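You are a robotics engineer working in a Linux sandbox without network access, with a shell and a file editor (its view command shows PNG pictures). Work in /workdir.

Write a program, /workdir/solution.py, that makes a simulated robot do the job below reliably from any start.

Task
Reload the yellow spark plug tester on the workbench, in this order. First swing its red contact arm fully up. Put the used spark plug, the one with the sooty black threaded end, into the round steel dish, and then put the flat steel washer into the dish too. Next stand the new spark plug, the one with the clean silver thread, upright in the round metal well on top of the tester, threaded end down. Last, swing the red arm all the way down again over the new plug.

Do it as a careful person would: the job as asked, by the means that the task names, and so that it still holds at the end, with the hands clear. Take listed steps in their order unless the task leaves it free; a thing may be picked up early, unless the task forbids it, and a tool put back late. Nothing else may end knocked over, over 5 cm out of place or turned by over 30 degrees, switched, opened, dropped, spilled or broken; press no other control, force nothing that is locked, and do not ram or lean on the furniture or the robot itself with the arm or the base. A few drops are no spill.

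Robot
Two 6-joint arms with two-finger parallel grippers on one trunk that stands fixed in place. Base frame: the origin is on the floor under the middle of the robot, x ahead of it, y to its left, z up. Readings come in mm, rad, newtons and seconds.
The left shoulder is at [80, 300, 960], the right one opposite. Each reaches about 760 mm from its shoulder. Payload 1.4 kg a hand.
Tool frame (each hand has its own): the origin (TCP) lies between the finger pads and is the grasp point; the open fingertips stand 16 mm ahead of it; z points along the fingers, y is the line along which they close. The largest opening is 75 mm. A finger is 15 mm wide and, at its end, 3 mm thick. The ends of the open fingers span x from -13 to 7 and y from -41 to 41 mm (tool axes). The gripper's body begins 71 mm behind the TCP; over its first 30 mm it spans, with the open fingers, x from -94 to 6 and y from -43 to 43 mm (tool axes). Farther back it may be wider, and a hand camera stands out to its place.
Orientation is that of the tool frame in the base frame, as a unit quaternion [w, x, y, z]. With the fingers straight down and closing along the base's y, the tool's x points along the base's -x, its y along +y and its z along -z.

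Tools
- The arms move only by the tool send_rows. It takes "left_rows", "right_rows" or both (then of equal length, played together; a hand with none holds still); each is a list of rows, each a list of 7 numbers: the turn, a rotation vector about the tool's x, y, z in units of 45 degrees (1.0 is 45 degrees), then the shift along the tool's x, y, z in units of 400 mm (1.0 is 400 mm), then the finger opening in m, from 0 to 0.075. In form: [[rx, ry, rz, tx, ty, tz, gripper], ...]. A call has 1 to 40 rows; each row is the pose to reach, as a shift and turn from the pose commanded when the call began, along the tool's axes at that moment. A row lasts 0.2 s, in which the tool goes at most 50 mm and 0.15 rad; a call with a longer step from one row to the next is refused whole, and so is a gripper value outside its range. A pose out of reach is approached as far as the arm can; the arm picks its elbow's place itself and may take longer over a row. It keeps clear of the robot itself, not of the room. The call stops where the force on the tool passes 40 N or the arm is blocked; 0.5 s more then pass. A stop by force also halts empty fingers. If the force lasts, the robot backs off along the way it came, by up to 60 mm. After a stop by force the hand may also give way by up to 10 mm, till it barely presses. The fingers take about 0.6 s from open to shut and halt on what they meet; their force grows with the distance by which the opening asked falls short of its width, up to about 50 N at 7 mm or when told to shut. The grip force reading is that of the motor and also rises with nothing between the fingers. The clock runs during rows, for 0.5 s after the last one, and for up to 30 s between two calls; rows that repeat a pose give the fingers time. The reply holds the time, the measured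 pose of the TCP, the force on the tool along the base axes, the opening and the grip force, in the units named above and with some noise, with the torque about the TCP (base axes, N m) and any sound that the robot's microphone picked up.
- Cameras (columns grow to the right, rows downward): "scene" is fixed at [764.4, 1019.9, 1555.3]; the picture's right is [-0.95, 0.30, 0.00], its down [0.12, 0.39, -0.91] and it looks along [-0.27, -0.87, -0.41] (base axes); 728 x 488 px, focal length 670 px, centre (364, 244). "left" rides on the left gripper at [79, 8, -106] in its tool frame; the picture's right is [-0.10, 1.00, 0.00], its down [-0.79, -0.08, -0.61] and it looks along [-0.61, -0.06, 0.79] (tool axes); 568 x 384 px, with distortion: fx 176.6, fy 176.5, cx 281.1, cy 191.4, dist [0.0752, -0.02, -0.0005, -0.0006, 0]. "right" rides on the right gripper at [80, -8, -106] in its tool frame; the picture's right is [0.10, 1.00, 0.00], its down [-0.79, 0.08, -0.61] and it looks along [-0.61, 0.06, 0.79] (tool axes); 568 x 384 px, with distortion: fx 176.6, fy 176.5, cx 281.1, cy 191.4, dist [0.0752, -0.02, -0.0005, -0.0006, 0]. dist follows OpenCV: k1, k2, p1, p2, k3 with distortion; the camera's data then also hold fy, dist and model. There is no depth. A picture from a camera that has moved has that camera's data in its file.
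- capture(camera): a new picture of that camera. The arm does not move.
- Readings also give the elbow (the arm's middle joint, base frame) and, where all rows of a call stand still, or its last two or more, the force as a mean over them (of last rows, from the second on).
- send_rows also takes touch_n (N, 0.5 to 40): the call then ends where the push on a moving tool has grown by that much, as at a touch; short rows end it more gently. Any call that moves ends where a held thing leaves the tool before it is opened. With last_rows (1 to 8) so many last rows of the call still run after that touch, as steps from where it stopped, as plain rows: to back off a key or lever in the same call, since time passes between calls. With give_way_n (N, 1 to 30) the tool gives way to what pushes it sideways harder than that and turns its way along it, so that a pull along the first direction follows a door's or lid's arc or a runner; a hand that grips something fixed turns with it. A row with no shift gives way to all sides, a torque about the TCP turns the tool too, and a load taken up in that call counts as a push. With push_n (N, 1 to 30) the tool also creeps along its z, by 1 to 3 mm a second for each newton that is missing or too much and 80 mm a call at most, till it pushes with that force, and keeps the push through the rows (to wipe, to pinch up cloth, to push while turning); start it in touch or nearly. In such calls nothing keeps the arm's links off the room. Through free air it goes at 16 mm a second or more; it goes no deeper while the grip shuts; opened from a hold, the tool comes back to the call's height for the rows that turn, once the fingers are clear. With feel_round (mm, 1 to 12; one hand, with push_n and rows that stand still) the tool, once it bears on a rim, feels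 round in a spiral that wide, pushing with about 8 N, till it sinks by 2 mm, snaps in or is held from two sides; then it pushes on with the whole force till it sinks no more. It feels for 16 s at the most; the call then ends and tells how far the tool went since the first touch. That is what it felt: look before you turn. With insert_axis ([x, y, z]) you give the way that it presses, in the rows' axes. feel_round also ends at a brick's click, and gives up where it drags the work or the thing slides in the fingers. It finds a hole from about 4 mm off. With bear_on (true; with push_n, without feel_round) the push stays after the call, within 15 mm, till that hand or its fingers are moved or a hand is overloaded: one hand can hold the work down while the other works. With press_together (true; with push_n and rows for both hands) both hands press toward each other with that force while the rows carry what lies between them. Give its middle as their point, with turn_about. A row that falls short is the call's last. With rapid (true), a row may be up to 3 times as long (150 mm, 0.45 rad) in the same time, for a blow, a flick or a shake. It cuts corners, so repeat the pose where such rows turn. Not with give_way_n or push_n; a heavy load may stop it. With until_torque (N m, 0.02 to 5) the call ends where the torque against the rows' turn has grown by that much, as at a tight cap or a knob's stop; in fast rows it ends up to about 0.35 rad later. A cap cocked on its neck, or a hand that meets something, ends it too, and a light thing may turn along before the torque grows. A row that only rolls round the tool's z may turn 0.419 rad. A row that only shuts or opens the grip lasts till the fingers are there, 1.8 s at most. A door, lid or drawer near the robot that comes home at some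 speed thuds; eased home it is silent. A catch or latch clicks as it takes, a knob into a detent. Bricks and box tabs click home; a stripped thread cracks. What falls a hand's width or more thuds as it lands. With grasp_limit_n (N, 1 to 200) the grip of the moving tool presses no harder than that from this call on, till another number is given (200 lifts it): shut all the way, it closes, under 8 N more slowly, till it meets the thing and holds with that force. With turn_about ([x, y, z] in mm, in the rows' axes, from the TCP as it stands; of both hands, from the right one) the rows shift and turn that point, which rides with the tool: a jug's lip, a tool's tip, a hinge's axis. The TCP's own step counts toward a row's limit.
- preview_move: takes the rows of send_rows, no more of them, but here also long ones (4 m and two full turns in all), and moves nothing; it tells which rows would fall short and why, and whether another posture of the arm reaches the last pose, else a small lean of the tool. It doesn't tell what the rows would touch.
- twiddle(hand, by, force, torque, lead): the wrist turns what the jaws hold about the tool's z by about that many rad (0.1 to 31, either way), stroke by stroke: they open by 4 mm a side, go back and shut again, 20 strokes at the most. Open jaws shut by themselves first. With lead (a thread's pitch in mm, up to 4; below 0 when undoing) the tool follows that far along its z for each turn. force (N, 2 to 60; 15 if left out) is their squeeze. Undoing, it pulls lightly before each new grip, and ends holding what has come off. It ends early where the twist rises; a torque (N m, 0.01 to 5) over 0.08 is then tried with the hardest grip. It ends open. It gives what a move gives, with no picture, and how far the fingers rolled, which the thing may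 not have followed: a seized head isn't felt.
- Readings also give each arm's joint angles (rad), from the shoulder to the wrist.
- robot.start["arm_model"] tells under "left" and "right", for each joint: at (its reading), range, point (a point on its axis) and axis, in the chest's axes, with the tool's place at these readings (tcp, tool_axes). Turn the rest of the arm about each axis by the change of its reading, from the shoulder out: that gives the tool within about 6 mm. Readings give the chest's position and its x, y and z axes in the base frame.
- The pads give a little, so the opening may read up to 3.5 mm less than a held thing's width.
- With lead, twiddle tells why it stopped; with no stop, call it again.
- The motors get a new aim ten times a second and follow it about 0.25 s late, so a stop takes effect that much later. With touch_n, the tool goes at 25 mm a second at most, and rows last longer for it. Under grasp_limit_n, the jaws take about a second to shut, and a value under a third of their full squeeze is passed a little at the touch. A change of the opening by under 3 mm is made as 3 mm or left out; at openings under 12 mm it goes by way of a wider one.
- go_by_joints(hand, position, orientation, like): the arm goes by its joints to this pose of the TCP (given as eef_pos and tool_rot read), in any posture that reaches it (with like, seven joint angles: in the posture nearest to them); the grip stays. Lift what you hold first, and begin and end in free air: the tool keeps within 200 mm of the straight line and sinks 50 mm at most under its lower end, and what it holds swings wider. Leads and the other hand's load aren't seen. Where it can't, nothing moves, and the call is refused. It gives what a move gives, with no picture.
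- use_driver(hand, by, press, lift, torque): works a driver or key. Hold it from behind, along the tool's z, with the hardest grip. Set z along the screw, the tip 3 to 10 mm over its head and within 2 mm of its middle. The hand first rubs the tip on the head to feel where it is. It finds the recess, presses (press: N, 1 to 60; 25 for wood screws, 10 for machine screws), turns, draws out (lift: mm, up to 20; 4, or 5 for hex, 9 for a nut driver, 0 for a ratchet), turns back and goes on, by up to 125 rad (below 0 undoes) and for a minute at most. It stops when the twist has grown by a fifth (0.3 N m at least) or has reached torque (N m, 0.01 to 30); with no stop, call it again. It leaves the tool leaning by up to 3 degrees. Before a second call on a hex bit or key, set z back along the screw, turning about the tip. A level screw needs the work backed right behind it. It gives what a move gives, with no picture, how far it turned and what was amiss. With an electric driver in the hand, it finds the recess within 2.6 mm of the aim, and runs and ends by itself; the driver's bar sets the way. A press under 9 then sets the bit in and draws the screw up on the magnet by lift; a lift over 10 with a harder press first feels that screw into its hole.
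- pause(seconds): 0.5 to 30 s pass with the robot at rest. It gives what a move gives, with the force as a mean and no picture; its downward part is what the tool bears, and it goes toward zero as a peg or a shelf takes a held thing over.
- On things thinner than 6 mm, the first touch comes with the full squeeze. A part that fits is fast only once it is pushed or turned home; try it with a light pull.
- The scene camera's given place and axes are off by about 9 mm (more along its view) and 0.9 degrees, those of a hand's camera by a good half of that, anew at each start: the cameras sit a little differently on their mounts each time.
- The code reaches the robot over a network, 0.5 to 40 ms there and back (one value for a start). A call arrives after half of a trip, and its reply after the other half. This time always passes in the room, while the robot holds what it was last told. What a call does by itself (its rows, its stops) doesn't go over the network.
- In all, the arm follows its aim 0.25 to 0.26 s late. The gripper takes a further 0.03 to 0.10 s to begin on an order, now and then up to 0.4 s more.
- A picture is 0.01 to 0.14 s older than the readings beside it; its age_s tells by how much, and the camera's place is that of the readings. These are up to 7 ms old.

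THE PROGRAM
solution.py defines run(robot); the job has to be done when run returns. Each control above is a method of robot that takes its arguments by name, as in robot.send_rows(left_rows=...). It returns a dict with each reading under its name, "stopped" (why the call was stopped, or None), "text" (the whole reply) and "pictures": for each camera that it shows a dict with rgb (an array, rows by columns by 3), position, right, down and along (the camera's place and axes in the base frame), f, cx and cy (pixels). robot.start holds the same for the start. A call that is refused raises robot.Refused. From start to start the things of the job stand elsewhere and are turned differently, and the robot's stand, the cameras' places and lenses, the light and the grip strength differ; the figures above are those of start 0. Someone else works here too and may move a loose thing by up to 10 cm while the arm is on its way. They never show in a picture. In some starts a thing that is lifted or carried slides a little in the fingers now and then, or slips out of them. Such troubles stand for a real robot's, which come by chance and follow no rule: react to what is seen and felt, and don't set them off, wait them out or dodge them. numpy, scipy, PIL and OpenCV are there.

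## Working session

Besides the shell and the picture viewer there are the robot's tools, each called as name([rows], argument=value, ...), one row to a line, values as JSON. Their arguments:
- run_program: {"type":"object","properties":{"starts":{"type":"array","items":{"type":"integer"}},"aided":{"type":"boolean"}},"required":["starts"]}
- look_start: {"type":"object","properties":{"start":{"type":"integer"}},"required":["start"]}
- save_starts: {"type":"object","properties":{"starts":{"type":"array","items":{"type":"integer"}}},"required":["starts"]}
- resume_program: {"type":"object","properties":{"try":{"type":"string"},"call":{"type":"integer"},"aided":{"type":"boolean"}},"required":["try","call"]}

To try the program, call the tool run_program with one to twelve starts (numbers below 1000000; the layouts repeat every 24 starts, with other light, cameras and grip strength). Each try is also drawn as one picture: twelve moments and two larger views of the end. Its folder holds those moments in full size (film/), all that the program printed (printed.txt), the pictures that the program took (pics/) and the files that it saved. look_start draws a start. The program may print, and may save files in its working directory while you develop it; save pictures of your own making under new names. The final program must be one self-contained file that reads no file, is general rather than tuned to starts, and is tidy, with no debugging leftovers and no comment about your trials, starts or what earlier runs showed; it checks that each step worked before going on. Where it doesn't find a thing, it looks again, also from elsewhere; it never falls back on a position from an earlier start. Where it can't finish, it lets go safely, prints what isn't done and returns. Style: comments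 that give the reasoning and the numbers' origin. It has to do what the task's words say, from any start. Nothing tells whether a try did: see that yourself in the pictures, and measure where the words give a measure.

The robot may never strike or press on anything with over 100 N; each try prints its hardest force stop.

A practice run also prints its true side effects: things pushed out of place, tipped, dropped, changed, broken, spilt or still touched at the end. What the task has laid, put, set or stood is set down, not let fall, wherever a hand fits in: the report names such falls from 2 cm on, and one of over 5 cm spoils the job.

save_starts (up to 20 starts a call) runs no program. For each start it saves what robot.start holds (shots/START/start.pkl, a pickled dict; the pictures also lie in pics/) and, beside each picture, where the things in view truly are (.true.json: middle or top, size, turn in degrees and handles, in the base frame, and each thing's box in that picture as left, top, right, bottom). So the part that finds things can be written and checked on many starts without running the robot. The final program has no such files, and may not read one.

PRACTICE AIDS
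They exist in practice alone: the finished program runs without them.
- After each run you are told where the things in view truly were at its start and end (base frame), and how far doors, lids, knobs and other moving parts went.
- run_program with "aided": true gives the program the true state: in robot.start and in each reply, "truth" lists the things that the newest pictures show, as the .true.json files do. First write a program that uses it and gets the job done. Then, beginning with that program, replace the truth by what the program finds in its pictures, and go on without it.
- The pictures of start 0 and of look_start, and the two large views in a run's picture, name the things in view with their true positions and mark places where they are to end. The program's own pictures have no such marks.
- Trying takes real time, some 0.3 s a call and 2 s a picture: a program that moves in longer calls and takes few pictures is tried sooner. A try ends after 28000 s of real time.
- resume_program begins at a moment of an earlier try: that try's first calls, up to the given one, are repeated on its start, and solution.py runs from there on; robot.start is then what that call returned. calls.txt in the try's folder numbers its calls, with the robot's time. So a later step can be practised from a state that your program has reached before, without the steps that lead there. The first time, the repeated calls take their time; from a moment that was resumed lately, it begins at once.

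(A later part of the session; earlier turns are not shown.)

View /tmp/chk6.png

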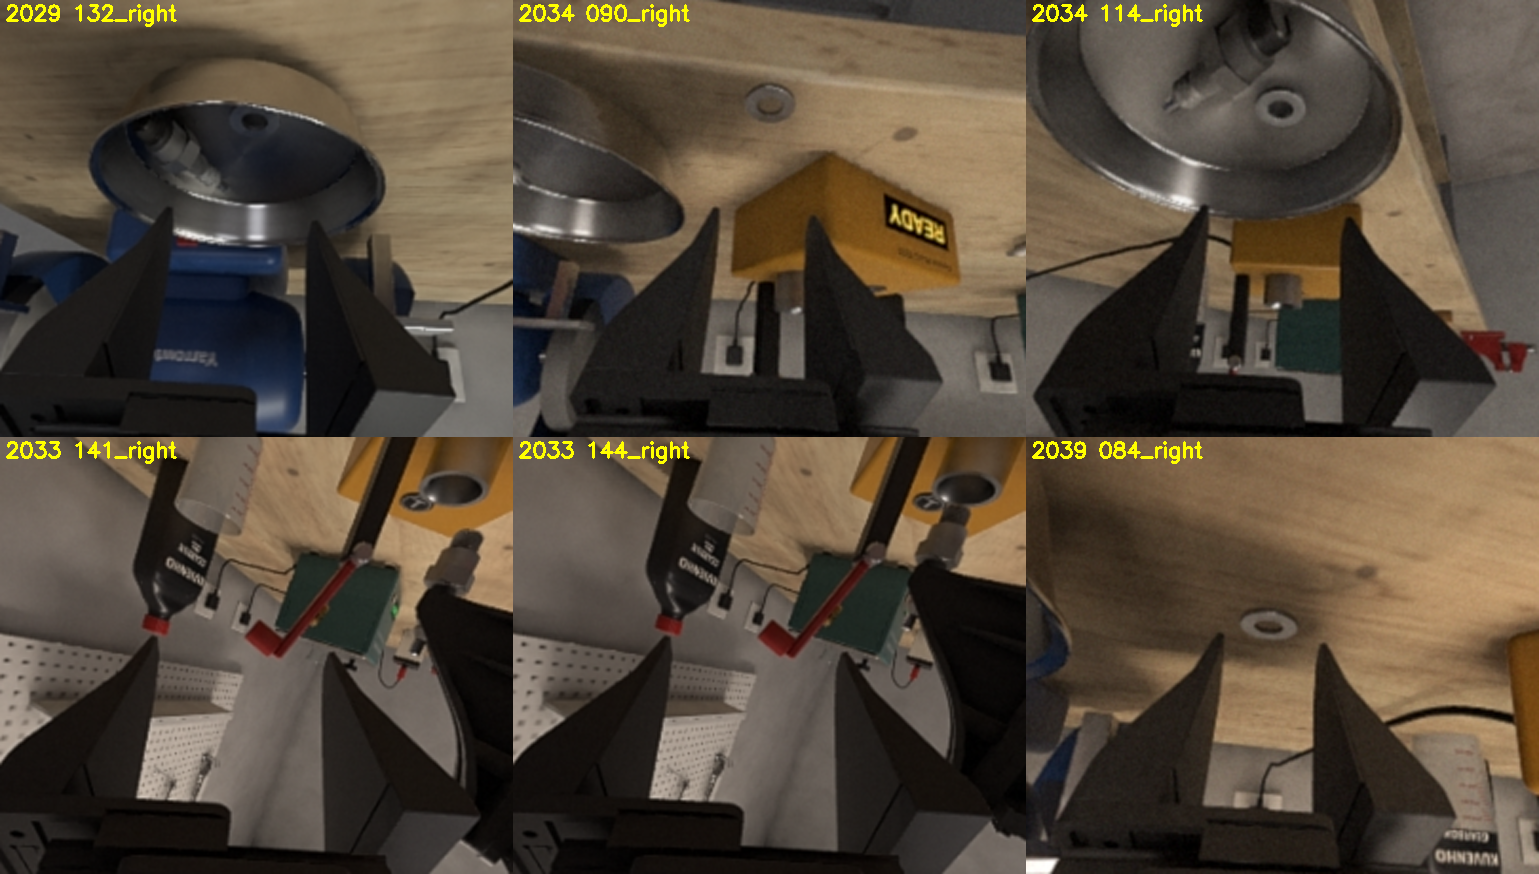

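```bash
cd /workdir && for d in runs/035_start* runs/036_start*; do echo "$d: $(grep -vc 'reloaded' $d/printed.txt) | $(grep -v reloaded $d/printed.txt | sed 's/Trying to [^:]*: //' | cut -c1-70 | tr '\n' ';')"; done; awk 'length>100' solution.py; grep -nE "dbg|LOG|DBG|imwrite|truth|open\(" solution.py; grep -nE "^(import|from) " solution.py; md5sum solution.py
```

```text
runs/035_start2016: 0 | 
runs/035_start2017: 0 | 
runs/035_start2018: 2 | the washer slipped out of the fingers.;the new plug slipped out of the fingers.;
runs/035_start2019: 0 | 
runs/035_start2020: 1 | the washer slipped out of the fingers.;
runs/035_start2021: 0 | 
runs/035_start2022: 2 | the right arm stopped in row 3 (right hand): the held thing left the t;the washer slipped out of the fingers.;
runs/035_start2023: 1 | the new plug isn't where it was.;
runs/035_start2024: 0 | 
runs/035_start2025: 0 | 
runs/035_start2026: 0 | 
runs/035_start2027: 2 | the new plug isn't where it was.;the new plug isn't where it was.;
runs/036_start2028: 0 | 
runs/036_start2029: 1 | the washer slipped out of the fingers.;
runs/036_start2030: 0 | 
runs/036_start2031: 0 | 
runs/036_start2032: 0 | 
runs/036_start2033: 1 | the left hand can't get there with the new plug.;
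runs/036_start2034: 2 | the right arm stopped in row 7 (right hand): the held thing left the t;the washer slipped out of the fingers.;
runs/036_start2035: 0 | 
runs/036_start2036: 0 | 
runs/036_start2037: 0 | 
runs/036_start2038: 0 | 
runs/036_start2039: 1 | the fingers didn't come down beside the washer.;
9:import copy
11:import cv2
12:import numpy as np
13:from scipy.spatial.transform import Rotation
faf893f148fc19124f0c470442c11f76  solution.py
```

```bash
cd /workdir && ls runs/035_start2022/pics/*.png | xargs -n1 basename | sed 's/.png//' | tr '\n' ' '; echo; sed -n 1,12p solution.py; grep -niE "\b(trial|trials|start [0-9]+|starts|earlier run|practice|aided|debug|todo|layout)\b" solution.py; python3 -m py_compile solution.py && echo compiles
```

```text
000_left 000_right 000_scene 005_left 007_left 010_left 012_left 016_right 019_right 021_right 024_right 028_left 041_right 044_right 051_right 059_right 072_right 075_right 081_right 093_left 097_right 103_right 110_right 122_right 126_left 134_left 149_left 152_left 159_left 166_right 167_left 168_right 171_left 172_right 186_right 188_right 190_right 192_right 196_left 210_right 
"""Reload the spark plug tester.

The arms' readings are off by a centimetre and some degrees, while the plug's hexagon has about
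1 mm of room in the well. So the tester, whose shape is known, serves as a calibration target:
each hand picture that shows it improves a model of that arm's errors, and the fingers in the
same pictures show how the camera sits on the hand. All places are given in the base frame as
tied to the tester, in mm and rad. Loose things are found anew right before they are taken.
"""
import copy

import cv2
import numpy as np
765:        trials = start + offsets / 2 ** halvings
766:        scores = score(trials)
768:        start = trials[scores.argmax()]
921:        middle, score = climb(lambda trials: self.match(view, trials), self.place, [2, 2, 0])
931:            middle, score = climb(lambda trials: self.match(view, trials), start,
1059:        def held(trials):
1060:            ways = turn(times(trials[..., 1], EYE[1])) @ hold[1]
1061:            return hold[0] + trials * [1, 0, 1] + np.mean(CERAMIC[:2]) * (hold[1] - ways), ways
1063:        def match(trials):      # in doubt, it hasn't slid
1064:            middles, ways = held(trials)
1066:                             for patch in patches], 0) - 0.004 * norm(trials * [1, 12, 1]))
1071:            trials = np.array(combinations(np.arange(-9, 10, 3), swings, np.arange(-8, 9, 2))).T
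1072:            found.append(climb(match, trials[match(trials).argmax()], [1.5, 0.05, 1.5]))
1077:        def pose(trials):
1078:            return trials * [1, 1, 0] + grid[0, 0] * UP, heading(trials[..., 2])
1086:            trials = spot * [1, 1, 0] + times(shifts, heading(yaws)) + times(yaws, UP)
1087:            scores = patch.match(*pose(trials))
1091:            best, _ = climb(lambda t: patch.match(*pose(t)), trials[scores.argmax()], [3, 3, 0.12])
1093:            trials = best + times(slides, heading(best[2])) + times(flips, UP)
1095:                                trials[patch.match(*pose(trials)).argmax()], [1.5, 1.5, 0.06])
1281:            trials = np.r_[[best], self.random.normal(
1283:            axes, ways = tool_axes(*trials[:, :3].T), unit(trials[:, 3:6])
1284:            distances = np.maximum(np.exp(trials[:, 6]), 140)
1289:                     + 4 * off_centre + 0.3 * trials[:, 2] ** 2)
1295:            best = trials[index]
compiles
```

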